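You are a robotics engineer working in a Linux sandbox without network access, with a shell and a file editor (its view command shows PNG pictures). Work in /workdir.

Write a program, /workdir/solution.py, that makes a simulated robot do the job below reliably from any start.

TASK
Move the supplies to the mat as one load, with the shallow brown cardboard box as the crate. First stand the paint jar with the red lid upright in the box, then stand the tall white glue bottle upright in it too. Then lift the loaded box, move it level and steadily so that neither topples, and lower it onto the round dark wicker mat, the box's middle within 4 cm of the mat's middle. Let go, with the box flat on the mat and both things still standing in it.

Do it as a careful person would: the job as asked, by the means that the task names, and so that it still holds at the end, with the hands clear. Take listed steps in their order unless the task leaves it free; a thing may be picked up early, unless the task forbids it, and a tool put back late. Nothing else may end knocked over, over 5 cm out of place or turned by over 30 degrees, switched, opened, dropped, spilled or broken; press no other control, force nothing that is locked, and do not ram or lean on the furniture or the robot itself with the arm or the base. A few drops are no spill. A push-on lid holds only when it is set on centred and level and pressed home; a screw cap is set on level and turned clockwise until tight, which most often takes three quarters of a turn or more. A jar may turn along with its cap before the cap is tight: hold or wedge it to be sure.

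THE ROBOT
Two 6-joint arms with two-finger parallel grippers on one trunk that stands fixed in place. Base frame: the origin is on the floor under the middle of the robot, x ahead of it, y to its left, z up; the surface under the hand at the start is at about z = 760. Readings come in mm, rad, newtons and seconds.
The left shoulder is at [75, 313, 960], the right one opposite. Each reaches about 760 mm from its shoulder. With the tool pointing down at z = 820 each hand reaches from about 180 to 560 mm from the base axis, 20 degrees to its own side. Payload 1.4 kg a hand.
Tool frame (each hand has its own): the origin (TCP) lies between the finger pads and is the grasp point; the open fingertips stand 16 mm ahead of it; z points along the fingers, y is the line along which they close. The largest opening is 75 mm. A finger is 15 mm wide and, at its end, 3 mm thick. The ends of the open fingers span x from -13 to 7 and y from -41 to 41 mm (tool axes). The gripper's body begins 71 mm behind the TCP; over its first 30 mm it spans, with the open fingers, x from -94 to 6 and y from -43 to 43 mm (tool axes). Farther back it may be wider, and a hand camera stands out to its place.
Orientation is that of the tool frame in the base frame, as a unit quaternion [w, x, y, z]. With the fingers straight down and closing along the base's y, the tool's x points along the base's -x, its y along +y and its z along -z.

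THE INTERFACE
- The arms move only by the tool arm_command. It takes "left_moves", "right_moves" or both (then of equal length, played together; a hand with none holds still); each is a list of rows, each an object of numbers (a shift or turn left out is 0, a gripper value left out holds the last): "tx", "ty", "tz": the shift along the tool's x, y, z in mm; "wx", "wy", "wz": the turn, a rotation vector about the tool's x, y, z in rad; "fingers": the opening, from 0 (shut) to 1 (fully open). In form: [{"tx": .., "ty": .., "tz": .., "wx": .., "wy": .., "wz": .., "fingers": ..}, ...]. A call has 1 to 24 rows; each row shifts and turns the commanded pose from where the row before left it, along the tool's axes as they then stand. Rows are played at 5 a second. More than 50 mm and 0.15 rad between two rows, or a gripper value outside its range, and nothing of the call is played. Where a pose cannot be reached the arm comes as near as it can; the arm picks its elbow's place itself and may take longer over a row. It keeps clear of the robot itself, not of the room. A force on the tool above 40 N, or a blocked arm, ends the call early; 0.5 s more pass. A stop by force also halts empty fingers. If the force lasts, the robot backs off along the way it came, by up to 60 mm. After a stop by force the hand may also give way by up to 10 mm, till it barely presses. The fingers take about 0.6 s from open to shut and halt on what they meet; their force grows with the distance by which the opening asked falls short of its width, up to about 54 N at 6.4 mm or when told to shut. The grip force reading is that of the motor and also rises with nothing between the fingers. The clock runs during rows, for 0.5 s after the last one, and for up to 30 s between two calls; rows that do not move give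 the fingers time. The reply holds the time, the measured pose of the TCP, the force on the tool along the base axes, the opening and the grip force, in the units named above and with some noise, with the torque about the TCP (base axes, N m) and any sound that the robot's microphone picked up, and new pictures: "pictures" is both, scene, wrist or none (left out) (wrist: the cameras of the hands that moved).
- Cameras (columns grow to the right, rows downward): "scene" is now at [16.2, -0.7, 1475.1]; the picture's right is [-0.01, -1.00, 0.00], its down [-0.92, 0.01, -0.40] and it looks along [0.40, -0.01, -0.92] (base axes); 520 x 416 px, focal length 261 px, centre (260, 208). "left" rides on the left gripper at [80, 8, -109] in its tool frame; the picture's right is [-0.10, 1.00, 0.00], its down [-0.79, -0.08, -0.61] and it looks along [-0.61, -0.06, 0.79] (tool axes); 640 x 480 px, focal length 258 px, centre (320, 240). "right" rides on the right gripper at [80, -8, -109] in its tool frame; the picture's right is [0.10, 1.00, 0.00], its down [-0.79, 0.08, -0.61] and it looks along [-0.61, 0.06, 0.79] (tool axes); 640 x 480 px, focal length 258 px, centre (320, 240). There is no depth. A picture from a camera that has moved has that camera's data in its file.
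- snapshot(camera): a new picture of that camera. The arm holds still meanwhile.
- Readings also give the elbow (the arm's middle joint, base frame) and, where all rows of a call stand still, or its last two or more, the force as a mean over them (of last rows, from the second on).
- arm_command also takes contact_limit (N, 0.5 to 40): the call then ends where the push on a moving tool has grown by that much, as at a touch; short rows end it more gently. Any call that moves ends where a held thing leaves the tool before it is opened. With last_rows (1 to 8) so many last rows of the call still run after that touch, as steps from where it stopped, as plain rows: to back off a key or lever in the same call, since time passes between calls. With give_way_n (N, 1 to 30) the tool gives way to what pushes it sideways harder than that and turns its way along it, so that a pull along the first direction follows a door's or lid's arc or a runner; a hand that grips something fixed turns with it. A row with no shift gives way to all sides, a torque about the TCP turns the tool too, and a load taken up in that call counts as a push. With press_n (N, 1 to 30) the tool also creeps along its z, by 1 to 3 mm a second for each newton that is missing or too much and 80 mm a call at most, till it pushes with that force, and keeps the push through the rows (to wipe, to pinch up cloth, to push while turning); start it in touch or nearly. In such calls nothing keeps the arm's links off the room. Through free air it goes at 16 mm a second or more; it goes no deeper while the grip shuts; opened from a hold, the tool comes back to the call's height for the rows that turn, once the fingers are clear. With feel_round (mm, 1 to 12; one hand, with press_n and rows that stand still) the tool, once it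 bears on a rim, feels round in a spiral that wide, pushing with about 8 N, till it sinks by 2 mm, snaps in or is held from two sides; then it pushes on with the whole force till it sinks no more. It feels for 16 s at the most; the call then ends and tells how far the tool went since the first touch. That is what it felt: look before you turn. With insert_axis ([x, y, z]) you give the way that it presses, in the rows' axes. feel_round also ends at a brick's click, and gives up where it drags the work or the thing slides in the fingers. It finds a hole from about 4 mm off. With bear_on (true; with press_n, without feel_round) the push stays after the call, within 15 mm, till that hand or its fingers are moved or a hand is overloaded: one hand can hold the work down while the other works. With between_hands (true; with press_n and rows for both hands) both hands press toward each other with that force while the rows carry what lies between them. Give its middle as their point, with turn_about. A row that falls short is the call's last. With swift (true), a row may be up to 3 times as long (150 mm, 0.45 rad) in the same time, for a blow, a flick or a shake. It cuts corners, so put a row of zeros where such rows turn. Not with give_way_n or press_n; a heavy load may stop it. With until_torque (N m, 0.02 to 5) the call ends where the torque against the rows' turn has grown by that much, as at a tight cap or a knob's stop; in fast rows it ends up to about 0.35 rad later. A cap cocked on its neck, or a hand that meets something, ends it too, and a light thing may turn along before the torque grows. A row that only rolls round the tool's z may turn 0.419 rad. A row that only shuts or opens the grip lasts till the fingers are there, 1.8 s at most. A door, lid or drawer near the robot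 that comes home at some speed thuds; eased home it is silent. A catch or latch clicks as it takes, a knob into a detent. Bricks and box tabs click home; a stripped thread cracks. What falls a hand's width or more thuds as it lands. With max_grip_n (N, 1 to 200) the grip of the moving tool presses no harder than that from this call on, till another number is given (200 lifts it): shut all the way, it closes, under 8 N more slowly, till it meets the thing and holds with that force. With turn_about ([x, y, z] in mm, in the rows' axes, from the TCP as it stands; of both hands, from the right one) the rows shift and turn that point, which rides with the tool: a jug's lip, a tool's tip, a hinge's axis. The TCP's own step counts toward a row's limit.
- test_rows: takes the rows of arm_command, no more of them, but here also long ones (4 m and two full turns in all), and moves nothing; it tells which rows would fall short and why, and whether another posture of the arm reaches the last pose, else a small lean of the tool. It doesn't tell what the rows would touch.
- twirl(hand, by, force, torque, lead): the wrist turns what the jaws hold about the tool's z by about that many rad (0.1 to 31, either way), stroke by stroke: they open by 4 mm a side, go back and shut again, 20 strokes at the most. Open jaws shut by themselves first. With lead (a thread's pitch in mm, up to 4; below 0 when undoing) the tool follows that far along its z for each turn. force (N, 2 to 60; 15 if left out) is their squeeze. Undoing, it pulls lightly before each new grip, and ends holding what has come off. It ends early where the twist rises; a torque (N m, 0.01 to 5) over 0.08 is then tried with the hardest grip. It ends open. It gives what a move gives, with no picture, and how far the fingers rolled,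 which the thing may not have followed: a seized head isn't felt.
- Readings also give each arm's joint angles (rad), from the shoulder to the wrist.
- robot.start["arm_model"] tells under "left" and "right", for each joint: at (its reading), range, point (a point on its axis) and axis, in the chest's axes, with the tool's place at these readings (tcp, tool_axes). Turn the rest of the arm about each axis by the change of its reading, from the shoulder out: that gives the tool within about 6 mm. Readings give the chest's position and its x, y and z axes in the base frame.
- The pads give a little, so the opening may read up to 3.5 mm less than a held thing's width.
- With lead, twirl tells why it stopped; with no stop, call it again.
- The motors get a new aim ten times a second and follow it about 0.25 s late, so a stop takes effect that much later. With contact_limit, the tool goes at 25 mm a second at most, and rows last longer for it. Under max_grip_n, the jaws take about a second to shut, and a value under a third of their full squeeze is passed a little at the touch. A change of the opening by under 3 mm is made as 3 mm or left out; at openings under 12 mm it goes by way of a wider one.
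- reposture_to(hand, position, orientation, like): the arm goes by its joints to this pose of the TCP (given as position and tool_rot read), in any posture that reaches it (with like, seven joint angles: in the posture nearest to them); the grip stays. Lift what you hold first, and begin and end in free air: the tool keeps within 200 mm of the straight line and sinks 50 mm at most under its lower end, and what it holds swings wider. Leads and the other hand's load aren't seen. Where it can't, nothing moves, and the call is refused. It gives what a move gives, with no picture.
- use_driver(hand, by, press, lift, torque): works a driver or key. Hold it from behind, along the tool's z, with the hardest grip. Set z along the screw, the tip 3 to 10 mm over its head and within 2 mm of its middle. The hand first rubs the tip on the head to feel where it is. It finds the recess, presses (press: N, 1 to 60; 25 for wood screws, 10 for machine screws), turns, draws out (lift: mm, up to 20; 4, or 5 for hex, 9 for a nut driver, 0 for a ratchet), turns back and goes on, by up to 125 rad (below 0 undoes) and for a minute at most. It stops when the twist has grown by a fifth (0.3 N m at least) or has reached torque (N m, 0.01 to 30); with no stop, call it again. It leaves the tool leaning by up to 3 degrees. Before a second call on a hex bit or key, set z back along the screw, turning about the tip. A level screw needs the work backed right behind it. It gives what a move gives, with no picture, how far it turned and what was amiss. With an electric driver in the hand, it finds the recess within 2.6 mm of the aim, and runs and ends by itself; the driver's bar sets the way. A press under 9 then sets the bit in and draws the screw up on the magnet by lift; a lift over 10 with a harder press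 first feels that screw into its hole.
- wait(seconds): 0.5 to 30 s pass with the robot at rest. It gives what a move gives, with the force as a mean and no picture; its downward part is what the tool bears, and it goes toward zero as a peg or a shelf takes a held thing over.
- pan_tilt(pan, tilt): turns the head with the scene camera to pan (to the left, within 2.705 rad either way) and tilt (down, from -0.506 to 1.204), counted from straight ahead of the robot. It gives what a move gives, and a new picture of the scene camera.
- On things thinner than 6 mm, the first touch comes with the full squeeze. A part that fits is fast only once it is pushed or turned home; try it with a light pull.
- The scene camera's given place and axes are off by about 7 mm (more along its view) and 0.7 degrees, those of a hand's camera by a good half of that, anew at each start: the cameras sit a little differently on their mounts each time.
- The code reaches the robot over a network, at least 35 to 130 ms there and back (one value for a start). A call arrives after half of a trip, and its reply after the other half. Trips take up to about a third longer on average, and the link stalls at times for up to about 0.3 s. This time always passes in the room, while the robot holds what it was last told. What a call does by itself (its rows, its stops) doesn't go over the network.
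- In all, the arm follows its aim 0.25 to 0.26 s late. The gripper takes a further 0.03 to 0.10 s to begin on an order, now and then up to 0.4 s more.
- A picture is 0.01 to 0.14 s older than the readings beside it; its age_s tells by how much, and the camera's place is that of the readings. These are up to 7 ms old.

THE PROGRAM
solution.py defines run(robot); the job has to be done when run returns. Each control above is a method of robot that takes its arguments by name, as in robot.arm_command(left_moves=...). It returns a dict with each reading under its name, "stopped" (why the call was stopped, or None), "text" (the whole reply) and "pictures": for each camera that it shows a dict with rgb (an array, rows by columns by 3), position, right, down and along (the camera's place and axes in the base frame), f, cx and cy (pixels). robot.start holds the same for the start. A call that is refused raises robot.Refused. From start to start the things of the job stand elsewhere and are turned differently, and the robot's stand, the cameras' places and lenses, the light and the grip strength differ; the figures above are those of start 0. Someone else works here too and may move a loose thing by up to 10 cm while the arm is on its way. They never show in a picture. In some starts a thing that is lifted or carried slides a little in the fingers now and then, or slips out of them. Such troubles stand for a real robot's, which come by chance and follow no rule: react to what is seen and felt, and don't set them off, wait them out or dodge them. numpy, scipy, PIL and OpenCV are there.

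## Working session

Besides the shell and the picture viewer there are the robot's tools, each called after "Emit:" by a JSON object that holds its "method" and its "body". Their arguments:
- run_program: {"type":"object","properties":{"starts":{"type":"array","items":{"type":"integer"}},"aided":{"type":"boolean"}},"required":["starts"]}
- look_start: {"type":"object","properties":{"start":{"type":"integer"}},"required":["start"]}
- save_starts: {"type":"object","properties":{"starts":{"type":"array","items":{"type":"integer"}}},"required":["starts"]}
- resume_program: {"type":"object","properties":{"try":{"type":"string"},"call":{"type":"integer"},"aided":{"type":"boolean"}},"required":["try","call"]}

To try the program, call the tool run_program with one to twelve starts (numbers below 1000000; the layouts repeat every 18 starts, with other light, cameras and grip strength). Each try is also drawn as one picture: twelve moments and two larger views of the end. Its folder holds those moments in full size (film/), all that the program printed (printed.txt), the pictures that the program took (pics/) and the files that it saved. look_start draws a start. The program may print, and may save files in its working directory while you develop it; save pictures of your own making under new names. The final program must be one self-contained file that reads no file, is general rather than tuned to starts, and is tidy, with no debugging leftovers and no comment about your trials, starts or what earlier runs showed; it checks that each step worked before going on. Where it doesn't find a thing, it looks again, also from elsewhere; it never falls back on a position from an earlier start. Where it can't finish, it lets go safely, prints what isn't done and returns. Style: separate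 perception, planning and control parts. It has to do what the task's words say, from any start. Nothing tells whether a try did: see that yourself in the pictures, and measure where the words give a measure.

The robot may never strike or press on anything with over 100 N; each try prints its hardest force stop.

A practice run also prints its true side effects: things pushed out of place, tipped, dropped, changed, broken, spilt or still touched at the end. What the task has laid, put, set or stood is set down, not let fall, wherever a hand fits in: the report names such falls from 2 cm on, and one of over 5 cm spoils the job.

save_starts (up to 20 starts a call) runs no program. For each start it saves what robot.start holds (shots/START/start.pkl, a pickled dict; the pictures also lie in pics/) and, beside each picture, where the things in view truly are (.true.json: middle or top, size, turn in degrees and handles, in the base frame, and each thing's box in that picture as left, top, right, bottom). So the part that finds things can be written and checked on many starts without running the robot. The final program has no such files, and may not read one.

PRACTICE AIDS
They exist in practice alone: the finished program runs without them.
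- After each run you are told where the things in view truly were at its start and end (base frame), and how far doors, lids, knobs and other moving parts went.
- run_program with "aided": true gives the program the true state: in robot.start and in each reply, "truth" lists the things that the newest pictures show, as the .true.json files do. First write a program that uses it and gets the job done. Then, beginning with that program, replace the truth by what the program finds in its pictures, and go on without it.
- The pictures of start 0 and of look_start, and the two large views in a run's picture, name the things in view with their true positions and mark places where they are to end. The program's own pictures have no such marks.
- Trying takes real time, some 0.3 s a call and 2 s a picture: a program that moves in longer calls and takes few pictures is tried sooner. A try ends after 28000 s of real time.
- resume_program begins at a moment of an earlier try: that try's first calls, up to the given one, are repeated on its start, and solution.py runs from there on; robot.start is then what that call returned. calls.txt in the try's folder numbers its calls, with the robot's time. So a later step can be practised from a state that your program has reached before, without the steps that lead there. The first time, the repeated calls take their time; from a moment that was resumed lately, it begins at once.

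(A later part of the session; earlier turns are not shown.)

```bash
cd /workdir && cat src/a_head.py src/b_perception.py
```

```text
"""Stand the paint jar and the glue bottle in the box, then carry the box onto the mat.

The head camera finds the four things. Each hand then fits their known outlines in its own
pictures, which tells both where they are and where the hand truly is. The left hand loads
the box; the right hand pinches a long wall and carries it. After every step, and after
anything unexpected, the table is surveyed again and the next step follows from what is seen.

Lengths are in mm, angles in rad, and a pose is a 4 x 4 matrix in the base frame.
"""

from dataclasses import dataclass, field
from itertools import product

import cv2
import numpy as np
from scipy.linalg import block_diag
from scipy.spatial.transform import Rotation

TABLE_Z = 760.0
DEG = np.pi / 180


class Setback(Exception):
    """A step did not go as planned; the job goes on from a fresh look."""


# ======================================================================================
# Geometry
# ======================================================================================

def rotation(vector):
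    return cv2.Rodrigues(np.asarray(vector, float))[0]


def make_pose(place, axes=None):
    pose = np.eye(4)
    pose[:3, 3] = place
    if axes is not None:
        pose[:3, :3] = axes
    return pose


def transform(pose, points):
    return np.asarray(points, float) @ pose[:3, :3].T + pose[:3, 3]


def inverse(pose):
    return make_pose(-pose[:3, :3].T @ pose[:3, 3], pose[:3, :3].T)


def nudged(pose, step):
    """The pose shifted by step[:3] and turned about its own origin by step[3:]."""
    return make_pose(pose[:3, 3] + step[:3], rotation(step[3:]) @ pose[:3, :3])


def step_between(start, end):
    turn = Rotation.from_matrix(end[:3, :3] @ start[:3, :3].T).as_rotvec()
    return np.r_[end[:3, 3] - start[:3, 3], turn]


def raised(pose, height):
    return make_pose(pose[:3, 3] + [0, 0, height], pose[:3, :3])


def at_height(pose, z):
    return raised(pose, z - pose[2, 3])


def distance(a, b):
    return float(np.linalg.norm(a[:3, 3] - b[:3, 3]))


def heading(pose):
    return float(np.arctan2(pose[1, 0], pose[0, 0]))


def lean(pose):
    """The angle between a thing's own up and the vertical."""
    return float(np.arccos(np.clip(pose[2, 2], -1, 1)))


def upright(place, yaw=0.0):
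    return make_pose(place, rotation([0, 0, yaw]))


def tool_pose(place, yaw, tilt):
    """A hand whose fingers point down, tilted forward toward the direction yaw."""
    return make_pose(place, rotation([0, 0, yaw]) @ rotation([0, np.pi - tilt, 0]))


def facing(tool):
    """The yaw of a hand."""
    return float(np.arctan2(-tool[0, 1], tool[1, 1]))


def ring(radius, z, count=40):
    angle = np.arange(count) * 2 * np.pi / count
    return np.c_[radius * np.cos(angle), radius * np.sin(angle), np.full(count, float(z))]


def rings(*profile, count=40):
    return np.vstack([ring(radius, z, count) for radius, z in profile])


def grid(xs, ys, zs):
    return np.array(list(product(xs, ys, zs)), float)


def without(things, *names):
    return {name: value for name, value in things.items() if name not in names}


# ======================================================================================
# The things, each in its own frame with the origin under the middle of its foot
# ======================================================================================

@dataclass
class Shape:
    """What a thing looks like."""
    parts: list                # (colour, corners of a convex part, roughness of its edge)
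    solid: np.ndarray = None   # corners of all of it, for what it hides
    colour: str = None         # the colour by which a search knows it
    inside: np.ndarray = None  # points that must show that colour ...
    low: np.ndarray = None     # ... and pairs of points around it, one of which must not
    high: np.ndarray = None
    pitch: float = 6.0         # spacing of the places tried in a search
    yaws: tuple = (0.0,)
    share: float = 0.6         # of its outline that has to show; glare may wash out the rest


BOX_HALF = np.array([140.0, 85.0])
BOX_HEIGHT, BOX_FLOOR, BOX_WALL = 60.0, 4.0, 3.0
MAT_RADIUS, MAT_HEIGHT = 195.0, 8.0
PROFILES = {  # (radius, z); the oval bottle is taken at its widest
    "jar": [(31, 0), (31, 68)],
    "bottle": [(33, 0), (33, 100), (13, 131), (14.5, 148), (7, 150), (3, 175)],
}
WEIGHTS = {"jar": 2.0, "bottle": 2.8, "box": 0.8}  # newtons
CENTRES = {"jar": (0, 0, 34), "bottle": (0, 0, 60), "box": (0, 0, 18)}
SUPPLIES = ("jar", "bottle")


def box_border(margin, z):
    x, y = BOX_HALF + margin
    return np.r_[grid(np.linspace(-120, 120, 6), (-y, y), [z]),
                 grid((-x, x), np.linspace(-65, 65, 4), [z])]


BOX_CORNERS = grid(np.linspace(-140, 140, 8), np.linspace(-85, 85, 5), (0, BOX_HEIGHT))
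MAT_CORNERS = rings((MAT_RADIUS, 1), (MAT_RADIUS, 6), count=64)
SHAPES = {
    "box": Shape(
        [("card", BOX_CORNERS, 0.3)], BOX_CORNERS, "card",
        np.r_[box_border(-14, BOX_HEIGHT), grid((-70, 0, 70), (-25, 25), [BOX_HEIGHT])],
        box_border(22, 0), box_border(22, BOX_HEIGHT),
        pitch=14.0, yaws=tuple(np.arange(-90, 90, 6) * DEG)),
    "mat": Shape(
        [("dim", MAT_CORNERS, 2.5)], MAT_CORNERS, "wicker",
        ring(175, 6, 24), ring(220, 0, 24), ring(220, 8, 24), pitch=12.0),
    "jar": Shape(
        [("red", rings((30.3, 53), (30.3, 68)), 0.3)], rings(*PROFILES["jar"]), "red",
        np.r_[ring(20, 68, 8), [[0, 0, 68]]], ring(44, 53, 10), ring(44, 68, 10), share=0.4),
    "bottle": Shape(
        [("purple", rings((14.4, 132.8), (14.4, 147.7), count=24), 0.3),
         ("purple", rings((7.2, 150), (3.2, 175), count=12), 0.3)],
        rings(*PROFILES["bottle"], count=16), "purple",
        np.r_[ring(7, 141, 4), grid([0], [0], (148, 157, 165))],
        np.r_[ring(27, 133, 8), grid([0], [0], (198, 206, 214))],
        np.r_[ring(27, 148, 8), grid([0], [0], (198, 206, 214))], pitch=4.0),
}

FULL_OPENING = 75.0
FINGER = np.array([  # corners of one finger in the tool frame, y counted outward from its pad
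    [6.4, 0, 15], [6.5, 2.5, 14.8], [-4.7, 0, 14.6], [6.5, 7, -11.1], [-21, 0, -4],
    [6.5, 23.1, -50], [6.5, 23, -70.7], [-65, 0, -72]])


def finger_corners(opening):
    return [FINGER * [1, side, 1] + [0, side * opening / 2, 0] for side in (-1, 1)]


# ======================================================================================
# Perception
# ======================================================================================

def ramp(value, zero, one):
    return np.clip((value - zero) / (one - zero), 0, 1)


def sample(image, pixels):
    flat = np.clip(pixels, -1e4, 1e4).astype(np.float32)
    return cv2.remap(image, flat[..., 0], flat[..., 1], cv2.INTER_LINEAR,
                     borderMode=cv2.BORDER_REPLICATE)


class View:
    """One picture: its camera, and for each tell-tale colour how well every pixel shows it."""

    def __init__(self, picture):
        u, _, vt = np.linalg.svd(np.array([picture[k] for k in ("right", "down", "along")]).T)
        self.camera = make_pose(picture["position"], u @ vt)
        self.focal = picture["f"]
        self.centre = np.array([picture["cx"], picture["cy"]]) - 0.5
        self.size = np.array(picture["rgb"].shape[1::-1])
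        rgb = cv2.GaussianBlur(picture["rgb"].astype(np.float32), (0, 0), 0.7)
        self.colour = (rgb + 3) / (self._white(rgb) + 3)
        self.shows = self._classified(self.colour, burnt=ramp(rgb[..., 0], 240, 250))
        self.blocked = np.zeros(self.size[::-1], np.uint8)  # by the hand or what it holds

    @staticmethod
    def _white(rgb):
        """The picture's own white, taken from the brighter grey pixels."""
        pixels = rgb[::3, ::3].reshape(-1, 3) + 1
        grey = pixels[pixels.min(1) > 0.72 * pixels.max(1)]
        tinted = grey[grey.max(1) < 251]
        if len(tinted) < 100:
            return np.percentile(pixels, 75, axis=0).astype(np.float32)
        tint = np.median(tinted[tinted.sum(1) >= np.median(tinted.sum(1))], axis=0)
        return tint / tint.mean() * np.percentile(grey.mean(1), 75)

    @staticmethod
    def _classified(colour, burnt):
        def ratios(image):
            red, green, blue = np.moveaxis(np.log(image), 2, 0)
            return red - green, green - blue, image.mean(2)

        rg, gb, light = ratios(colour)
        soft_rg, soft_gb, soft_light = ratios(cv2.GaussianBlur(colour, (0, 0), 2))
        matt = cv2.morphologyEx(light, cv2.MORPH_OPEN, np.ones((5, 5)))  # without highlights
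        lit = ramp(light, 0.06, 0.1)
        dim = ramp(matt, 0.68, 0.5) * ramp(np.abs(soft_gb), 0.22, 0.15)
        return {
            "card": (ramp(gb, 0.18, 0.3) * np.maximum(ramp(rg, 0.08, 0.15), burnt)
                     * ramp(rg - gb, 0.2, 0.05) * ramp(light, 0.1, 0.16)),
            "red": ramp(rg - np.abs(gb), 0.15, 0.4) * lit,
            "purple": ramp(-gb, 0.14, 0.35) * ramp(rg, 0.04, 0.15) * lit,
            "wicker": (dim * ramp(soft_light, 0.1, 0.15)
                       * ramp(soft_rg, 0.02, 0.07) * ramp(soft_rg, 0.4, 0.3)),
            "dim": dim,
            "dark": -np.log(light + 0.05),
        }

    def project(self, points):
        """The pixels of points in the base frame, and their depths."""
        local = transform(inverse(self.camera), points)
        depth = local[..., 2]
        return local[..., :2] / np.maximum(depth, 1)[..., None] * self.focal + self.centre, depth

    def contains(self, pixels, margin=4):
        return ((pixels > margin) & (pixels < self.size - 1 - margin)).all(-1)

    def paint(self, mask, corners, border=5):
        """Mark in the mask what a convex solid covers."""
        pixels, depth = self.project(corners)
        if (depth > 10).sum() >= 3:
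            hull = cv2.convexHull(np.rint(pixels[depth > 10].clip(-5e3, 5e3)).astype(np.int32))
            cv2.fillConvexPoly(mask, hull, 1)
            cv2.polylines(mask, [hull], True, 1, border)

    def outline(self, corners, gap=4.0):
        """Points along the silhouette of a convex solid, and its outward normals there."""
        pixels, depth = self.project(corners)
        ahead = np.flatnonzero(depth > 10)
        if len(ahead) < 3:
            return np.zeros((0, 3)), np.zeros((0, 2))
        first = ahead[cv2.convexHull(pixels[ahead].astype(np.float32), returnPoints=False)[:, 0]]
        second = np.roll(first, -1)
        along = pixels[second] - pixels[first]
        length = np.linalg.norm(along, axis=1) + 1e-9
        normals = np.c_[along[:, 1], -along[:, 0]] / length[:, None]
        normals *= np.sign(((pixels[first] - pixels[first].mean(0)) * normals).sum())
        travelled = np.r_[0, np.cumsum(length)]
        marks = np.arange(gap / 2, travelled[-1], gap)
        side = np.searchsorted(travelled, marks) - 1
        share = (marks - travelled[side]) / length[side]
        a, b = first[side], second[side]
        share = (share * depth[a] / (share * depth[a] + (1 - share) * depth[b]))[:, None]
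        return corners[a] * (1 - share) + corners[b] * share, normals[side]

    def edges(self, colour, pixels, normals, reach):
        """Where the colour ends near each pixel, sought along its normal, and if it does."""
        def line(middle, offsets):
            return middle[:, None] + offsets[None, :, None] * normals[:, None]

        offsets = np.arange(-reach - 4, reach + 5.0)
        shown = sample(self.shows[colour], line(pixels, offsets))
        drop = (shown[:, :-8] + shown[:, 1:-7] + shown[:, 2:-6]
                - shown[:, 6:-2] - shown[:, 7:-1] - shown[:, 8:]) / 3
        drop += 0.1 * (shown[:, 3:-5] - shown[:, 5:-3])
        offsets = offsets[4:-4]
        best = np.argmax(drop * (1 - 0.3 * np.abs(offsets) / reach), axis=1)
        rough = pixels + offsets[best, None] * normals

        fine = np.arange(-3, 3.01, 0.5)
        profile = sample(self.colour, line(rough, fine))
        change = np.einsum("ijk,ik->ij", np.diff(profile, axis=1), profile[:, -1] - profile[:, 0])
        weight = np.maximum(change, 0) ** 3 + 1e-12
        shift = weight @ (fine[1:] + fine[:-1]) / 2 / weight.sum(1)
        return rough + shift[:, None] * normals, drop[np.arange(len(best)), best] > 0.5


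@dataclass
class Body:
    """A shape to be fitted in a picture, starting from where it is believed to be."""
    shape: Shape
    pose: np.ndarray
    doubt: np.ndarray          # how far its shift and turn may be off
    hidden_by: list = field(default_factory=list)
    visible: int = 0           # points of its outline that are in view
    matched: int = 0           # those that lie on an edge of its colour

    @property
    def agreement(self):
        return self.matched / max(self.visible, 1)

    @property
    def found(self):
        return self.matched >= max(4, self.shape.share * self.visible - 2)


def doubt(across, up=0.0, tilt=0.0, yaw=0.0):
    return np.diag(np.array([across, across, up, tilt, tilt, yaw], float))


HEAD_DOUBT = doubt(7, 9, 0.7 * DEG, 0.7 * DEG)
HAND_DOUBT = doubt(4, 2, DEG, DEG)             # shortly after the hand was last located ...
WIDE_DOUBT = doubt(12, 12, 4 * DEG, 4 * DEG)   # ... and after a long way


def trace(view, body, reach):
    """Pair points of a body's outline with edges in the picture."""
    hidden = view.blocked.copy()
    for other in body.hidden_by:
        view.paint(hidden, transform(other.pose, other.shape.solid))
    body.visible = 0
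    pairs = []
    for colour, corners, roughness in body.shape.parts:
        covered = hidden.copy()
        for other_colour, other, _ in body.shape.parts:
            if other_colour == colour and other is not corners:
                view.paint(covered, transform(body.pose, other), border=1)
        points, normals = view.outline(transform(body.pose, corners))
        pixels, depth = view.project(points)
        clear = view.contains(pixels)
        if clear.any():
            clear &= sample(covered, (pixels + normals)[None])[0] == 0
        if not clear.any():
            continue
        body.visible += int(clear.sum())
        edge, good = view.edges(colour, pixels[clear], normals[clear], reach)
        good &= view.contains(edge) & (sample(hidden, edge[None])[0] == 0)
        slack = np.hypot(1, roughness * view.focal / depth[clear])
        local = transform(inverse(body.pose), points[clear])
        pairs.append(np.c_[local, normals[clear], edge, slack][good])
    return np.vstack(pairs + [np.zeros((0, 8))])


def misfit(view, body, pairs):
    """How far each traced point lies from its edge, and how that changes as it moves."""
    points, normals, slack = transform(body.pose, pairs[:, :3]), pairs[:, 3:5], pairs[:, 7]
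    pixels, depth = view.project(points)
    error = ((pixels - pairs[:, 5:7]) * normals).sum(1) / slack
    slope = np.c_[view.focal * normals, -((pixels - view.centre) * normals).sum(1)]
    return points, error, slope @ view.camera[:3, :3].T / (np.maximum(depth, 1) * slack)[:, None]


def align(view, camera_doubt, bodies, reaches):
    """Move the camera and the bodies, within their doubts, until outlines and edges agree."""
    spread = block_diag(camera_doubt, *(body.doubt for body in bodies))
    camera, poses = view.camera, [body.pose for body in bodies]
    state = np.zeros(len(spread))
    for reach in reaches:
        traces = [trace(view, body, reach) for body in bodies]
        for turn in range(4):
            scale = max(reach / (3 + 1.2 * turn), 0.6)
            normal, pull = np.eye(len(state)), state.copy()
            for index, (body, pairs) in enumerate(zip(bodies, traces), 1):
                points, error, slope = misfit(view, body, pairs)
                rows = np.zeros((len(error), len(state)))
                rows[:, 6 * index:6 * index + 6] = np.c_[
                    slope, np.cross(points - body.pose[:3, 3], slope)]
                rows[:, :6] = -np.c_[slope, np.cross(points - view.camera[:3, 3], slope)]
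                rows = rows @ spread
                weight = 1 / (1 + (error / scale) ** 2) / (2 * scale) ** 2
                normal += rows.T @ (rows * weight[:, None])
                pull += rows.T @ (weight * error)
                body.matched = int((np.abs(error) < 1.5).sum())
            state -= np.linalg.solve(normal, pull)
            steps = (spread @ state).reshape(-1, 6)
            view.camera = nudged(camera, steps[0])
            for body, pose, step in zip(bodies, poses, steps[1:]):
                body.pose = nudged(pose, step)


def search(view, shape, xs, ys, z):
    """The upright pose within the x and y ranges at which a shape shows best, and how well."""
    places = grid(np.arange(*xs, shape.pitch), np.arange(*ys, shape.pitch), [z])
    shows = view.shows[shape.colour] * (view.blocked == 0)
    shows = cv2.GaussianBlur(shows.astype(np.float32), (0, 0), 0.8)

    def probe(points, yaw):
        pixels, depth = view.project(places[:, None] + points @ rotation([0, 0, yaw]).T)
        column, row = np.moveaxis(np.clip(np.rint(pixels), 0, view.size - 1).astype(int), 2, 0)
        return shows[row, column] * (view.contains(pixels, 0) & (depth > 10))

    best, best_score = None, -1.0
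    for yaw in shape.yaws:
        around = np.minimum(probe(shape.low, yaw), probe(shape.high, yaw))
        score = probe(shape.inside, yaw).mean(1) - around.mean(1)
        if score.max() > best_score:
            best, best_score = upright(places[score.argmax()], yaw), float(score.max())
    return best, best_score


def fit_fingers(view, tool, opening):
    """The tool's pose as its camera sees the fingers, and how many points bear that out."""
    parts = [("dark", corners[span], 0.1) for corners in finger_corners(opening)
             for span in (slice(0, 5), slice(3, 8))]
    body = Body(Shape(parts), tool, doubt(4, 4))
    align(view, doubt(0), [body], (18, 10, 5, 3, 3))
    return (body.pose, body.matched) if body.matched >= 80 else (tool, 0)


def mask_gripper(view, tool, opening):
    for corners in finger_corners(opening) + [grid((-94, 8), (-46, 46), (-62, -100))]:
        view.paint(view.blocked, transform(tool, corners))


def fit_load(view, tool, held):
    """How the held things have slid between the pads, as a pose in the tool frame, or None."""
    parts = [(colour, transform(pose, corners), roughness)
             for name, pose in held.items() for colour, corners, roughness in SHAPES[name].parts]
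    shape = Shape(parts, share=min(SHAPES[name].share for name in held))
    play = block_diag(tool[:3, :3], tool[:3, :3]) @ np.diag([4, 1, 5, DEG, 2 * DEG, DEG / 3])
    bodies = [Body(shape, raised(tool, -sag), play) for sag in (0, 0, 15, 30, 42)]
    align(view, doubt(0), bodies[:1], (8, 5, 3, 3))
    if bodies[0].agreement < 0.8:
        for body in bodies[1:]:
            align(view, doubt(0), [body], (28, 18, 10, 5, 3))
    best = max(bodies, key=lambda body: body.agreement + 0.12 * (body is bodies[0]))
    return inverse(tool) @ best.pose if best.found else None


def in_box(things, name):
    return bool((np.abs(transform(inverse(things["box"]), things[name][:3, 3])[:2])
                 < BOX_HALF).all())


def share_on_mat(things, name):
    """How much of a thing's foot lies over the mat."""
    if "mat" not in things or name == "mat":
        return 0.0
    foot = transform(things[name], box_border(-10, 0) if name == "box" else ring(20, 0, 8))
    return float((np.linalg.norm((foot - things["mat"][:3, 3])[:, :2], axis=1) < MAT_RADIUS).mean())


def rested(things, name):
    """A thing's pose, put at the height of what it stands on."""
    if name in SUPPLIES and "box" in things and in_box(things, name):
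        return at_height(things[name], things["box"][2, 3] + BOX_FLOOR)
    share = share_on_mat(things, name)
    return at_height(things[name], TABLE_Z + MAT_HEIGHT * (0 if share == 0 else max(share, 0.5)))


def bodies_of(view, things, across):
    """The things as bodies to fit, each with its doubt and with those that may hide it."""
    bodies = {}
    for name, pose in things.items():
        unsure = doubt(across, yaw=2 * DEG * (name == "box"))
        if 0 < share_on_mat(things, name) < 1 or lean(pose) > 0.5 * DEG:
            unsure += doubt(0, 3, 2 * DEG)
        bodies[name] = Body(SHAPES[name], pose, unsure)

    def rank(name):
        away = np.linalg.norm((things[name] - view.camera)[:2, 3])
        return {"mat": 2, "box": 1}.get(name, 0), away

    for name, body in bodies.items():
        body.hidden_by = [bodies[other] for other in things if rank(other) < rank(name)]
    return bodies


def seek(view, things, name, span=None):
    """Search a picture for one thing, around its last place or all over the table."""
    xs, ys, z = (150, 760), (-620, 640), TABLE_Z
    if span:
        x, y, z = things[name][:3, 3]
        xs, ys = (x - span, x + span), (y - span, y + span)
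    pose, score = search(view, SHAPES[name], xs, ys, z)
    partly_seen = span and name not in SUPPLIES
    if score < (0.15 if partly_seen else 0.5):
        return None
    things = {**things, name: pose}
    things[name] = rested(things, name)
    body = bodies_of(view, things, 12)[name]
    align(view, doubt(0), [body], (14, 8, 5, 3))
    sure = body.matched >= max(50, 0.75 * body.visible) if partly_seen else body.found
    return body.pose if sure else None


def fit_things(view, camera_doubt, things):
    """Fit the camera and the things to a picture; in wide doubt the big things go first."""
    bodies = bodies_of(view, things, 4)
    if camera_doubt is WIDE_DOUBT:
        align(view, camera_doubt, list(without(bodies, *SUPPLIES).values()), (36, 24, 12, 6))
    align(view, camera_doubt, list(bodies.values()), (14, 8, 5, 3, 3))
    return bodies


def observe(view, things, *camera_doubts):
    """The things that a picture shows, at their places; one that has moved is sought anew."""
    camera, attempts = view.camera, []
    for camera_doubt in camera_doubts:
        view.camera = camera
        bodies = fit_things(view, camera_doubt, things)
        strays = [name for name, body in bodies.items() if body.visible >= 8 and not body.found]
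        if not strays:
            break
        attempts.append((strays, camera_doubt))
    else:
        strays, camera_doubt = min(attempts, key=lambda attempt: len(attempt[0]))
        view.camera = camera
        steady = without(things, *strays)
        fit_things(view, camera_doubt, steady)
        for name in strays:
            pose = seek(view, things, name, span=130)
            if pose is not None:
                steady[name] = pose
        bodies = fit_things(view, camera_doubts[0], steady)
    return {name: body.pose for name, body in bodies.items() if body.found}
```

```bash
cd /workdir && cat src/c_planning.py src/d_control.py
```

```text
# ======================================================================================
# Planning
# ======================================================================================

TRAVEL_Z = 1015.0     # a hand at this height passes over everything
LOOK_TILT = 20 * DEG  # a hand at this tilt sees what is under it and ahead
ROOM = 25.0           # wanted between the hand, or what it holds, and anything else ...
LEAST_ROOM = 5.0      # ... and needed
GRASP_HEIGHTS = {"jar": 52.0, "bottle": 148.0, "box": 36.0}
TILTS = {"jar": (20, 15, 25, 30, 10, 35, 40), "bottle": (20, 25, 30, 15, 35, 40, 50, 60),
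         "box": (25, 20, 30, 15, 34)}
SWINGS = np.array([0, -15, 15, -30, 30, -45, 45, -60, 60, -80, 80]) * DEG
SLOTS = {"jar": (-60, -8, BOX_FLOOR), "bottle": (42, 14, BOX_FLOOR)}  # they balance each other
COLUMNS = {"jar": [(31, 68)],  # (radius, height)
           "bottle": [(33, 108), (26, 122), (15, 150), (7, 175)]}
PINCH_OPENING = 38.0
BOX_LIFT = 30.0


class Chain:
    """The joints of one arm."""

    JOINTS = [0, 1, 3, 4, 5, 6]
    WEIGHING = np.array([1, 1, 1, 100, 100, 100.0])  # mm that one rad counts for

    def __init__(self, start, side):
        model = start["arm_model"][side]
        chest = make_pose(start["chest position"], np.array(start["chest axes"]).T)
        self.home = np.array(model["at"])[self.JOINTS]
        self.low, self.high = np.array(model["range"])[self.JOINTS].T + [[0.04], [-0.04]]
        self.low[2] += 0.3  # the elbow is never stretched right out
        self.points = transform(chest, np.array(model["point"])[self.JOINTS])
        self.axes = np.array(model["axis"])[self.JOINTS] @ chest[:3, :3].T
        self.tool = chest @ make_pose(model["tcp"], np.array(model["tool_axes"]).T)
        self.tool[:3, :3] = Rotation.from_matrix(self.tool[:3, :3]).as_matrix()

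    def forward(self, joints):
        """The tool's pose, and how it shifts and turns with each joint."""
        pose, points, axes = np.eye(4), [], []
        for point, axis, angle in zip(self.points, self.axes, joints - self.home):
            points.append(transform(pose, point))
            axes.append(pose[:3, :3] @ axis)
            turn = rotation(axis * angle)
            pose = pose @ make_pose(point - turn @ point, turn)
        pose = pose @ self.tool
        return pose, np.c_[np.cross(axes, pose[:3, 3] - points), axes].T

    def solve(self, goal, joints, bounded=True):
        """The joint angles that come nearest to a pose, and by how much they miss it."""
        low, high = (self.low, self.high) if bounded else (-np.inf, np.inf)
        for _ in range(30):
            pose, slopes = self.forward(joints)
            error = step_between(pose, goal) * self.WEIGHING
            slopes = slopes * self.WEIGHING[:, None]
            pull = slopes.T @ error
            slopes[:, ((joints <= low) & (pull < 0)) | ((joints >= high) & (pull > 0))] = 0
            step = np.linalg.solve(slopes.T @ slopes + 30 * np.eye(6), slopes.T @ error)
            size = np.abs(step).max()
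            joints = np.clip(joints + step * min(1, 0.4 / (size + 1e-9)), low, high)
            if size < 1e-4:
                break
        return joints, float(np.linalg.norm(error))

    def ease(self, pose):
        """At least 1 where the arm reaches a pose in comfort, below 0 where it does not."""
        joints, miss = self.solve(pose, self.home)
        return min((joints - self.low).min(), (self.high - joints).min()) / 0.15 - miss

    def bearing(self, place):
        x, y, _ = place - self.points[0]
        return float(np.arctan2(y, x))

    def between(self, start, end, share):
        """A pose on the way that swings about the shoulder from one pose to another."""
        pose = nudged(start, share * step_between(start, end))
        ends = [start[:3, 3], end[:3, 3]]
        bearing = np.interp(share, (0, 1), [self.bearing(place) for place in ends])
        radius = np.interp(share, (0, 1), np.linalg.norm((ends - self.points[0])[:, :2], axis=1))
        pose[:2, 3] = self.points[0, :2] + radius * np.array([np.cos(bearing), np.sin(bearing)])
        return pose


def hand_points(opening):
    """Points all over the hand, in the tool frame: fingers, body, wrist and camera."""
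    fingers = [(corners[:, None] + corners[None]).reshape(-1, 3) / 2
               for corners in finger_corners(opening)]
    across = np.linspace(-94, 6, 5)
    return np.vstack(fingers + [
        grid(across, np.linspace(-43, 43, 5), (-71, -101)),
        grid(across, np.linspace(-50, 50, 5), (-125, -155)),
        grid((35, 60, 80, 100), (-26, 0, 26), (-92, -126))])


def clearance(points, things):
    """The distance from the points to the nearest wall or supply."""
    gaps = [np.inf]
    for name, pose in things.items():
        local = transform(inverse(pose), points)
        if name == "box":
            beyond = np.abs(local[:, :2]) - BOX_HALF + BOX_WALL / 2
            aside = np.linalg.norm(np.maximum(beyond, 0), axis=1) - np.minimum(beyond.max(1), 0)
            gaps.append(np.hypot(aside, np.maximum(local[:, 2] - BOX_HEIGHT, 0)).min())
        for radius, height in COLUMNS.get(name, ()):
            aside = np.maximum(np.linalg.norm(local[:, :2], axis=1) - radius, 0)
            gaps.append(np.hypot(aside, np.maximum(local[:, 2] - height, 0)).min())
    return float(min(gaps))


def room(points, things, wanted=ROOM):
    """At least 1 where the points have the room that is wanted, below 0 where they may touch."""
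    return (clearance(points, things) - LEAST_ROOM) / (wanted - LEAST_ROOM)


def workable(candidates, margins):
    """The candidates whose margins all reach 1, in order; failing those, the best above 0."""
    best, best_margin = None, 0.0
    for candidate in candidates:
        margin = 1.0
        for value in margins(candidate):
            margin = min(margin, value)
            if margin < 1 and margin <= best_margin:
                break
        if margin >= 1:
            yield candidate
        if margin > best_margin:
            best, best_margin = candidate, margin
    if 0 < best_margin < 1:
        yield best


def plan_grasps(chain, things, name, veer):
    """Poses of the hand on a supply, in the supply's frame: the best one for each tilt."""
    points, others = hand_points(FULL_OPENING), without(things, name)
    spot = transform(things[name], [0, 0, GRASP_HEIGHTS[name]])

    def margins(tool):
        yield room(transform(tool, points), others)
        yield chain.ease(tool)
        yield chain.ease(raised(tool, 90))

    best = [next(workable((tool_pose(spot, chain.bearing(spot) + veer + swing, tilt * DEG)
                           for swing in SWINGS), margins), None) for tilt in TILTS[name]]
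    return [inverse(things[name]) @ tool
            for tool in workable((tool for tool in best if tool is not None), margins)]


def plan_place(chain, things, name, grasps):
    """One of the grasps, and the pose in the box's frame at which it can stand the supply."""
    box, others = things["box"], without(things, name)
    points = hand_points(FULL_OPENING)
    shifts = grid(np.arange(-120, 121, 20), (0, 20, -20), [0])
    slots = SLOTS[name] + shifts[np.argsort(np.linalg.norm(shifts, axis=1), kind="stable")]

    def candidates():
        for slot in slots[np.abs(slots[:, 0]) < BOX_HALF[0] - 45]:
            bearing = chain.bearing(transform(box, slot)) - heading(box)
            for grasp, swing in product(grasps, SWINGS[:5]):
                yield grasp, upright(slot, bearing + swing - facing(grasp))

    def margins(candidate):
        grasp, place = candidate
        tool = box @ place @ grasp
        yield room(transform(box @ place, SHAPES[name].solid), others)
        yield room(transform(tool, points), others)
        yield chain.ease(tool)
        yield chain.ease(raised(tool, 90))

    return next(workable(candidates(), margins), None)


def plan_route(chain, things, name, grasp, start, end):
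    """The lowest free way for a held supply: tool poses over its start, midway and its end."""
    points = np.vstack([hand_points(FULL_OPENING), transform(inverse(grasp), SHAPES[name].solid)])
    others = without(things, name)

    def candidates():
        for height, swerve in product((90, 110, 140, 175, 210), (0, -50, 50, -100, 100)):
            first, last = (raised(pose, TABLE_Z + height - pose[2, 3]) @ grasp
                           for pose in (start, end))
            middle = chain.between(first, last, 0.5)
            bearing = chain.bearing(middle[:3, 3])
            middle[:2, 3] += swerve * np.array([np.cos(bearing), np.sin(bearing)])
            yield first, middle, last

    def margins(route):
        for a, b in zip(route, route[1:]):
            for share in np.linspace(0, 1, 10):
                yield room(transform(chain.between(a, b, share), points), others)
        for pose in route:
            yield chain.ease(pose) + 1

    return next(workable(candidates(), margins), None)


def plan_landing(things, name, grasp, pose, origin):
    """The nearest free place for a held supply, between where it hangs and where it stood."""
    points = np.vstack([hand_points(FULL_OPENING), transform(inverse(grasp), SHAPES[name].solid)])
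    for share in np.linspace(0, 1, 15):
        place = nudged(pose, share * step_between(pose, origin))
        place = rested({**things, name: upright(place[:3, 3], heading(place))}, name)
        if clearance(transform(place @ grasp, points), without(things, name)) > 0.6 * ROOM:
            break
    return place


def weight_of(things, names):
    """The weight of some things together, and where it acts."""
    weights = [WEIGHTS[name] for name in names]
    centres = [transform(things[name], CENTRES[name]) for name in names]
    return sum(weights), np.average(centres, axis=0, weights=weights)


def plan_pinch(chain, things, wall, goal):
    """The hand's pose on a long wall (wall = -1: the right one), in the box's frame."""
    box, points = things["box"], hand_points(PINCH_OPENING)
    balance = transform(inverse(box), weight_of(things, ("box",) + SUPPLIES)[1])[0]

    def candidates():
        for shift, tilt in product((0, -12, 12, -25, 25, -40), TILTS["box"]):
            spot = [balance + shift, wall * (BOX_HALF[1] - BOX_WALL / 2), GRASP_HEIGHTS["box"]]
            yield tool_pose(spot, 0, tilt * DEG)

    def margins(pinch):
        yield room(transform(box @ pinch, points), without(things, "box"), 0.6 * ROOM)
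        for pose in (box, goal):
            yield chain.ease(raised(pose, BOX_LIFT) @ pinch)

    return next(workable(candidates(), margins), None)


# ======================================================================================
# Control
# ======================================================================================

STILL = {"tx": 0.0}


class Arm:
    """One arm, moved in true poses although its joints are soft and its readings biased."""

    STIFFNESS = np.array([80, 80, 80, 10, 10, 10]) * 1e3              # N mm per rad
    FRICTION = np.array([0.003, 0.008, 0.006, 0.005, 0.005, 0.004])   # rad of lag
    ROW_TIME = 0.2

    def __init__(self, robot, side):
        self.robot, self.side = robot, side
        self.chain = Chain(robot.start, side)
        self.bias = np.zeros(6)       # the step from the pose read to the true pose
        self.mount = None             # the camera in the tool frame ...
        self.mount_proof = -np.inf    # ... and how many points of the fingers bore that out
        self.weight = 0.0             # of what the hand holds ...
        self.weight_at = np.zeros(3)  # ... and where it acts, in the tool frame
        self.borne = 0.0              # how much of that weight the arm is told to bear
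        self.trim = np.zeros((2, 6))  # learnt joint offsets: always, and for a borne weight
        self._take(robot.start)
        self.command = self.read

    @property
    def pose(self):
        return nudged(self.read, self.bias)

    @property
    def holds(self):
        return self.width > 1 and self.squeeze > 15

    def _take(self, reply):
        def reading(key):
            return reply[f"{self.side}_{key}"]

        w, x, y, z = reading("tool_rot")
        self.read = make_pose(reading("position"), Rotation.from_quat([x, y, z, w]).as_matrix())
        self.joints = self.chain.solve(
            self.read, np.array(reading("joint angles"))[Chain.JOINTS], bounded=False)[0]
        self.width, self.squeeze = reading("width"), reading("gripper_force")

    def _offset(self, joints, borne):
        """What has to be added to the joint angles for the arm to come to rest at them."""
        pose, slopes = self.chain.forward(joints)
        lift = np.array([0, 0, self.weight])
        torques = slopes.T @ np.r_[lift, np.cross(pose[:3, :3] @ self.weight_at, lift)]
        return self.trim[0] + borne * (self.trim[1] + torques / self.STIFFNESS)

    def _lag(self):
        """How far the joints trail their command, apart from what is known to hold them back."""
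        aim = self.chain.solve(self.command, self.joints, bounded=False)[0]
        return aim - self.joints - self._offset(self.joints, self.borne)

    def _play(self, rows, **options):
        for first in range(0, len(rows), 24):
            reply = self.robot.arm_command(
                **{f"{self.side}_moves": rows[first:first + 24]}, **options)
            self._take(reply)
            if reply["stopped"] or "out of reach" in reply["text"]:
                self.command = self.read
                raise Setback(reply["stopped"] or f"the {self.side} hand fell short")
        return reply

    def _rows_to(self, aim):
        local = step_between(np.eye(4), inverse(self.command) @ aim)
        count = int(max(np.linalg.norm(local[:3]) / 49, np.linalg.norm(local[3:]) / 0.145)) + 1
        rows = []
        for _ in range(count):
            rows.append(dict(zip(("tx", "ty", "tz", "wx", "wy", "wz"), (local / count).tolist())))
            local[:3] = local[:3] @ rotation(local[3:] / count)
        self.command = aim
        return rows

    def move(self, goal, speed=200.0, borne=None, touching=False):
        """Go smoothly to a true pose, and meanwhile take up or give away the held weight."""
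        borne = self.borne if borne is None else borne
        start, end = self.read, nudged(goal, -self.bias)
        length = max(distance(start, end), 330 * np.linalg.norm(step_between(start, end)[3:]),
                     10 * self.weight * abs(borne - self.borne))
        count = max(int(np.ceil(1.5 * length / speed / self.ROW_TIME)), 3)
        joints, lag = self.joints, self._lag()
        drag = np.clip(lag, -self.FRICTION, self.FRICTION)
        strain = lag - drag
        rows = []
        for time in np.arange(1, count + 1) / count:
            share = time * time * (3 - 2 * time)
            before, joints = joints, self.chain.solve(
                self.chain.between(start, end, share), joints)[0]
            drag = np.clip(drag + 2 * (joints - before), -self.FRICTION, self.FRICTION)
            offset = self._offset(joints, self.borne + share * (borne - self.borne))
            rows += self._rows_to(
                self.chain.forward(joints + offset + drag + (1 - share) * strain)[0])
        self.borne = borne
        self._play(rows + [STILL])
        if not touching:
            lag = self._lag()
            self.trim[int(borne > 0)] += lag - np.clip(lag, -self.FRICTION, self.FRICTION)

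    def is_at(self, goal, within, angle=1.5 * DEG):
        step = step_between(self.pose, goal)
        return np.linalg.norm(step[:3]) < within and np.linalg.norm(step[3:]) < angle

    def rise(self):
        if self.pose[2, 3] < TRAVEL_Z - 10:
            self.move(at_height(self.pose, TRAVEL_Z))

    def touch_down(self):
        """Sink in small steps, bearing no weight, until the hand no longer follows."""
        for _ in range(15):
            before = self.pose[2, 3]
            self.move(raised(self.pose, -6), 30, borne=0, touching=True)
            if before - self.pose[2, 3] < 2:
                break

    def relax(self):
        """Stop pushing on whatever the hand touches."""
        self.borne = 0.0
        self._play(self._rows_to(self.chain.forward(self.joints + self.trim[0])[0]) + [STILL])

    def wait(self, seconds):
        self._take(self.robot.wait(seconds=seconds))

    def grip(self, opening, force=200):
        self._play([{"fingers": opening / FULL_OPENING}] + [STILL] * 2, max_grip_n=force)

    def expect_weight(self, weight, centre):
        self.weight, self.weight_at = weight, transform(inverse(self.pose), centre)
        self.trim[1] = 0

    def view(self):
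        """A new picture of the hand's camera, placed where the hand is believed to be."""
        view = View(self._play([STILL], pictures="wrist")["pictures"][self.side])
        if self.squeeze < 10:
            tool, proof = fit_fingers(view, self.read, self.width)
            if proof > self.mount_proof + 10:
                self.mount, self.mount_proof = inverse(tool) @ view.camera, proof
        view.camera = self.pose @ self.mount
        mask_gripper(view, self.pose, self.width)
        return view

    def correct(self, view):
        """Take over the hand's true pose from its fitted camera."""
        self.bias = step_between(self.read, view.camera @ inverse(self.mount))
```

```bash
cd /workdir && cat src/e_job.py
```

```text
# ======================================================================================
# The job
# ======================================================================================

HEAD_POSES = ((0.0, 1.0), (0.2, 1.15), (-0.2, 0.85))
PARKS = {"left": tool_pose((200, 600, TRAVEL_Z), 60 * DEG, 30 * DEG),
         "right": tool_pose((200, -580, TRAVEL_Z), -60 * DEG, 30 * DEG)}
LOOKOUTS = (("left", 380), ("left", 120), ("right", -200))  # hand, y
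VEERS = (0.0, 25 * DEG, -25 * DEG)  # a step that is tried again comes from another side
ROUNDS = 14
UNDONE = {"jar": "the jar does not stand in the box",
          "bottle": "the bottle does not stand in the box",
          "box": "the box is not on the middle of the mat",
          "check": "no close look has shown both supplies standing in the box"}
GRIPS = {"jar": (55, 65, 40), "bottle": (25, 33, 40), "box": (1, 5, 200)}  # widths, force


class Job:
    def __init__(self, robot):
        self.robot = robot
        self.arms = {side: Arm(robot, side) for side in ("left", "right")}
        self.arm = self.arms["left"]  # the one at work
        self.things = {}
        self.held = {}       # what moves with that hand, in its tool frame; the gripped one first
        self.origin = None   # where that was taken from
        self.steps = ["jar", "bottle", "box"]  # not yet seen to be done
        self.strayed = set()  # supplies that left the fingers elsewhere than planned
        self.setbacks = 0    # since the last step that worked

    # ---- seeing ----

    def park(self):
        for side, arm in self.arms.items():
            if distance(arm.pose, PARKS[side]) > 50:
                arm.rise()
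                arm.move(PARKS[side])

    def survey(self):
        """Find the four things afresh: with the head, and failing that with the hands."""
        self.park()
        self.things = {}
        for pan, tilt in HEAD_POSES:
            view = View(self.robot.pan_tilt(pan=pan, tilt=tilt)["pictures"]["scene"])
            self.seek_missing(view)
            self.things.update(observe(view, self.things, HEAD_DOUBT))
            if len(self.things) == len(SHAPES):
                return
        for side, y in LOOKOUTS:
            self.overlook(side, (430, y))
            view = self.arm.view()
            self.things.update(observe(view, self.things, WIDE_DOUBT))
            self.seek_missing(view)
            self.park()
            if len(self.things) == len(SHAPES):
                return
        raise Setback("not in sight: " + ", ".join(without(SHAPES, *self.things)))

    def seek_missing(self, view):
        for name in ("mat", "box") + SUPPLIES:
            if name not in self.things:
                pose = seek(view, self.things, name)
                if pose is not None:
                    self.things[name] = pose

    def look(self, *needed, rough=False):
        """Bring the things and the hand's true pose up to date; tell if any has been moved."""
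        view = self.arm.view()
        if self.held:
            self.follow_load(view)
        doubts = (WIDE_DOUBT,) if rough else (HAND_DOUBT, WIDE_DOUBT)
        seen = observe(view, without(self.things, *self.held), *doubts)
        for name in needed:
            if name not in seen:
                raise Setback(f"the {self.arm.side} hand does not see the {name}")
        if seen:
            self.arm.correct(view)
        moved = any(distance(self.things[name], seen[name]) > 15 for name in seen)
        self.things.update(seen)
        self.things.update({name: self.arm.pose @ pose for name, pose in self.held.items()})
        return moved

    def follow_load(self, view):
        """Note how the load now sits in the fingers, and mask it in the picture."""
        slide = fit_load(view, self.arm.pose, self.held)
        if slide is None:
            raise Setback(f"the {self.gripped} is not seen in the fingers")
        self.held = {name: slide @ pose for name, pose in self.held.items()}
        if inverse(self.held[self.gripped])[2, 3] > GRASP_HEIGHTS[self.gripped] + 14:
            raise Setback(f"the {self.gripped} has slid down to the fingertips")
        for name, pose in self.held.items():
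            view.paint(view.blocked, transform(self.arm.pose @ pose, SHAPES[name].solid))

    def overlook(self, side, spot):
        """Set a hand to work: open it and let it face a spot from behind and above."""
        self.arm = self.arms[side]
        self.arm.grip(FULL_OPENING)
        yaw = self.veer / 2
        x, y = spot[:2] - 130 * np.array([np.cos(yaw), np.sin(yaw)])
        self.arm.move(tool_pose((max(x, 270), y, TRAVEL_Z), yaw, LOOK_TILT))

    def inspect_box(self, side):
        """Make sure from close by that both supplies stand in the box."""
        self.overlook(side, self.things["bottle"][:3, 3])
        self.look("box", *SUPPLIES, rough=True)
        if not all(in_box(self.things, name) for name in SUPPLIES):
            raise Setback("the box is not loaded")

    # ---- handling ----

    @property
    def gripped(self):
        return next(iter(self.held))

    @property
    def veer(self):
        return VEERS[self.setbacks % len(VEERS)]

    def reach_for(self, name, grasp):
        """Come down on a thing stage by stage; False if something was moved meanwhile."""
        top = SHAPES[name].solid[:, 2].max() - grasp[2, 3]
        tool = self.things[name] @ grasp
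        self.arm.move(tool_pose((*tool[:2, 3], TRAVEL_Z), facing(tool), LOOK_TILT))
        if self.look(name):
            return False
        for height, within in ((top + 35, 5.0), (0, 3.0)):
            for _ in range(3):
                self.arm.move(raised(self.things[name] @ grasp, height), 120 if height else 60)
                if self.look(name):
                    self.arm.rise()
                    return False
                if self.arm.is_at(raised(self.things[name] @ grasp, height), within):
                    break
        return True

    def seize(self, *names):
        """Shut the fingers on the first of some things that are lifted together."""
        self.origin = self.things[names[0]]
        self.held = {name: inverse(self.arm.pose) @ self.things[name] for name in names}
        self.arm.grip(0, GRIPS[self.gripped][2])
        self.check_hold()
        self.look()
        self.arm.expect_weight(*weight_of(self.things, names))

    def check_hold(self):
        narrowest, widest, _ = GRIPS[self.gripped]
        if not (self.arm.holds and narrowest < self.arm.width < widest):
            raise Setback(f"the {self.gripped} is not firmly in the fingers")

    def bring(self, pose, speed, **options):
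        """Move the gripped thing to a pose."""
        self.arm.move(pose @ inverse(self.held[self.gripped]), speed, **options)
        self.check_hold()

    def set_down(self, pose):
        """Lower the gripped thing until what is under it bears it, and let go."""
        self.bring(raised(pose, 10), 70)
        self.bring(raised(pose, -2), 40, borne=0, touching=True)
        self.arm.touch_down()
        self.open_up()

    def open_up(self):
        self.arm.relax()
        self.arm.grip(PINCH_OPENING if "box" in self.held else FULL_OPENING)
        self.held = {}
        self.arm.move(raised(self.arm.pose, 60), 80)

    def let_go(self):
        """After a setback, put down whatever is still in the fingers, as near as may be."""
        if not self.held:
            return
        self.strayed.add(self.gripped)
        self.arm.wait(0.5)
        if self.arm.holds and self.gripped in SUPPLIES:
            grasp = inverse(self.held[self.gripped])
            place = plan_landing(self.things, self.gripped, grasp,
                                 self.arm.pose @ inverse(grasp), self.origin)
            over = raised(place, 45) @ grasp
            if self.arm.pose[2, 3] > over[2, 3]:
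                self.arm.move(at_height(over, self.arm.pose[2, 3]), 110)
                self.arm.move(over, 90)
        if self.arm.holds:
            self.arm.touch_down()
        self.open_up()

    # ---- steps ----

    def stow(self, name):
        """Stand a supply in the box."""
        self.strayed.discard(name)
        self.overlook("left", (self.things["box"] + self.things[name])[:3, 3] / 2)
        self.look("box", rough=True)
        chain = self.arm.chain
        for _ in range(4):
            grasps = plan_grasps(chain, self.things, name, self.veer)
            plan = plan_place(chain, self.things, name, grasps)
            if plan is None:
                raise Setback(f"no way to bring the {name} to the box")
            if self.reach_for(name, plan[0]):
                break
        else:
            raise Setback(f"the {name} does not stay put")
        self.seize(name)
        self.bring(raised(self.origin, 15), 50, borne=1)
        for _ in range(4):
            grasp = inverse(self.held[name])
            plan = plan_place(chain, self.things, name, [grasp])
            route = plan and plan_route(chain, self.things, name, grasp, self.arm.pose
                                        @ self.held[name], self.things["box"] @ plan[1])
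            if not route:
                raise Setback(f"no free way for the {name}")
            for tool in route:
                self.bring(tool @ inverse(grasp), 110)
                if self.look():
                    break
            else:
                break
        self.set_down(self.things["box"] @ plan[1])

    def goal_of_box(self):
        return upright(self.things["mat"][:3, 3] + [0, 0, MAT_HEIGHT], heading(self.things["box"]))

    def carry(self):
        """Lift the loaded box and set it down on the mat."""
        self.inspect_box("right")
        self.arm.grip(PINCH_OPENING)
        for _ in range(4):
            pinch = plan_pinch(self.arm.chain, self.things, -1, self.goal_of_box())
            if pinch is None:
                raise Setback("no way to take hold of the box")
            if self.reach_for("box", pinch):
                break
        else:
            raise Setback("the box does not stay put")
        self.seize("box", *SUPPLIES)
        yaw, spot = heading(self.origin), self.origin[:3, 3].copy()
        self.bring(upright(spot + [0, 0, 10], yaw), 40, borne=1, touching=True)
        spot[2] = TABLE_Z + BOX_LIFT
        for _ in range(14):
            self.bring(upright(spot, yaw), 50)
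            self.look()
            way = np.r_[self.things["mat"][:2, 3] - spot[:2], 0]
            if np.linalg.norm(way) < 6:
                break
            if self.arm.is_at(upright(spot, yaw) @ inverse(self.held["box"]), 8, 2 * DEG):
                spot += way / np.ceil(np.linalg.norm(way) / 80)
        self.set_down(upright([*spot[:2], TABLE_Z + MAT_HEIGHT], yaw))

    def left_to_do(self):
        steps = [name for name in SUPPLIES if name in self.strayed or not in_box(self.things, name)]
        if distance(self.things["box"], self.goal_of_box()) > 25:
            steps.append("box")
        return steps

    def advance(self):
        """Look at the table and do the next step; True once a close look shows all done."""
        self.let_go()
        self.survey()
        steps = self.left_to_do()
        self.steps = steps or ["check"]
        if not steps:
            self.inspect_box("right")
            return not self.left_to_do()
        if steps[0] == "box":
            self.carry()
        else:
            self.stow(steps[0])
        self.setbacks = 0
        return False

    def withdraw(self):
        self.let_go()
        self.park()
        return True

    def attempt(self, step):
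        """What a step returns, or False after a setback."""
        try:
            return step()
        except (Setback, self.robot.Refused) as setback:
            self.setbacks += 1
            print("Setback:", str(setback).split(";")[0])
            return False


def run(robot):
    job = Job(robot)
    done = any(job.attempt(job.advance) for _ in range(ROUNDS))
    clear = any(job.attempt(job.withdraw) for _ in range(3))
    if done:
        print("Done: the box is on the mat, and the jar and the bottle stand in it.")
    else:
        print("Not done:", "; ".join(UNDONE[step] for step in job.steps))
    if not clear:
        print("Not done: the hands could not be taken clear.")
```

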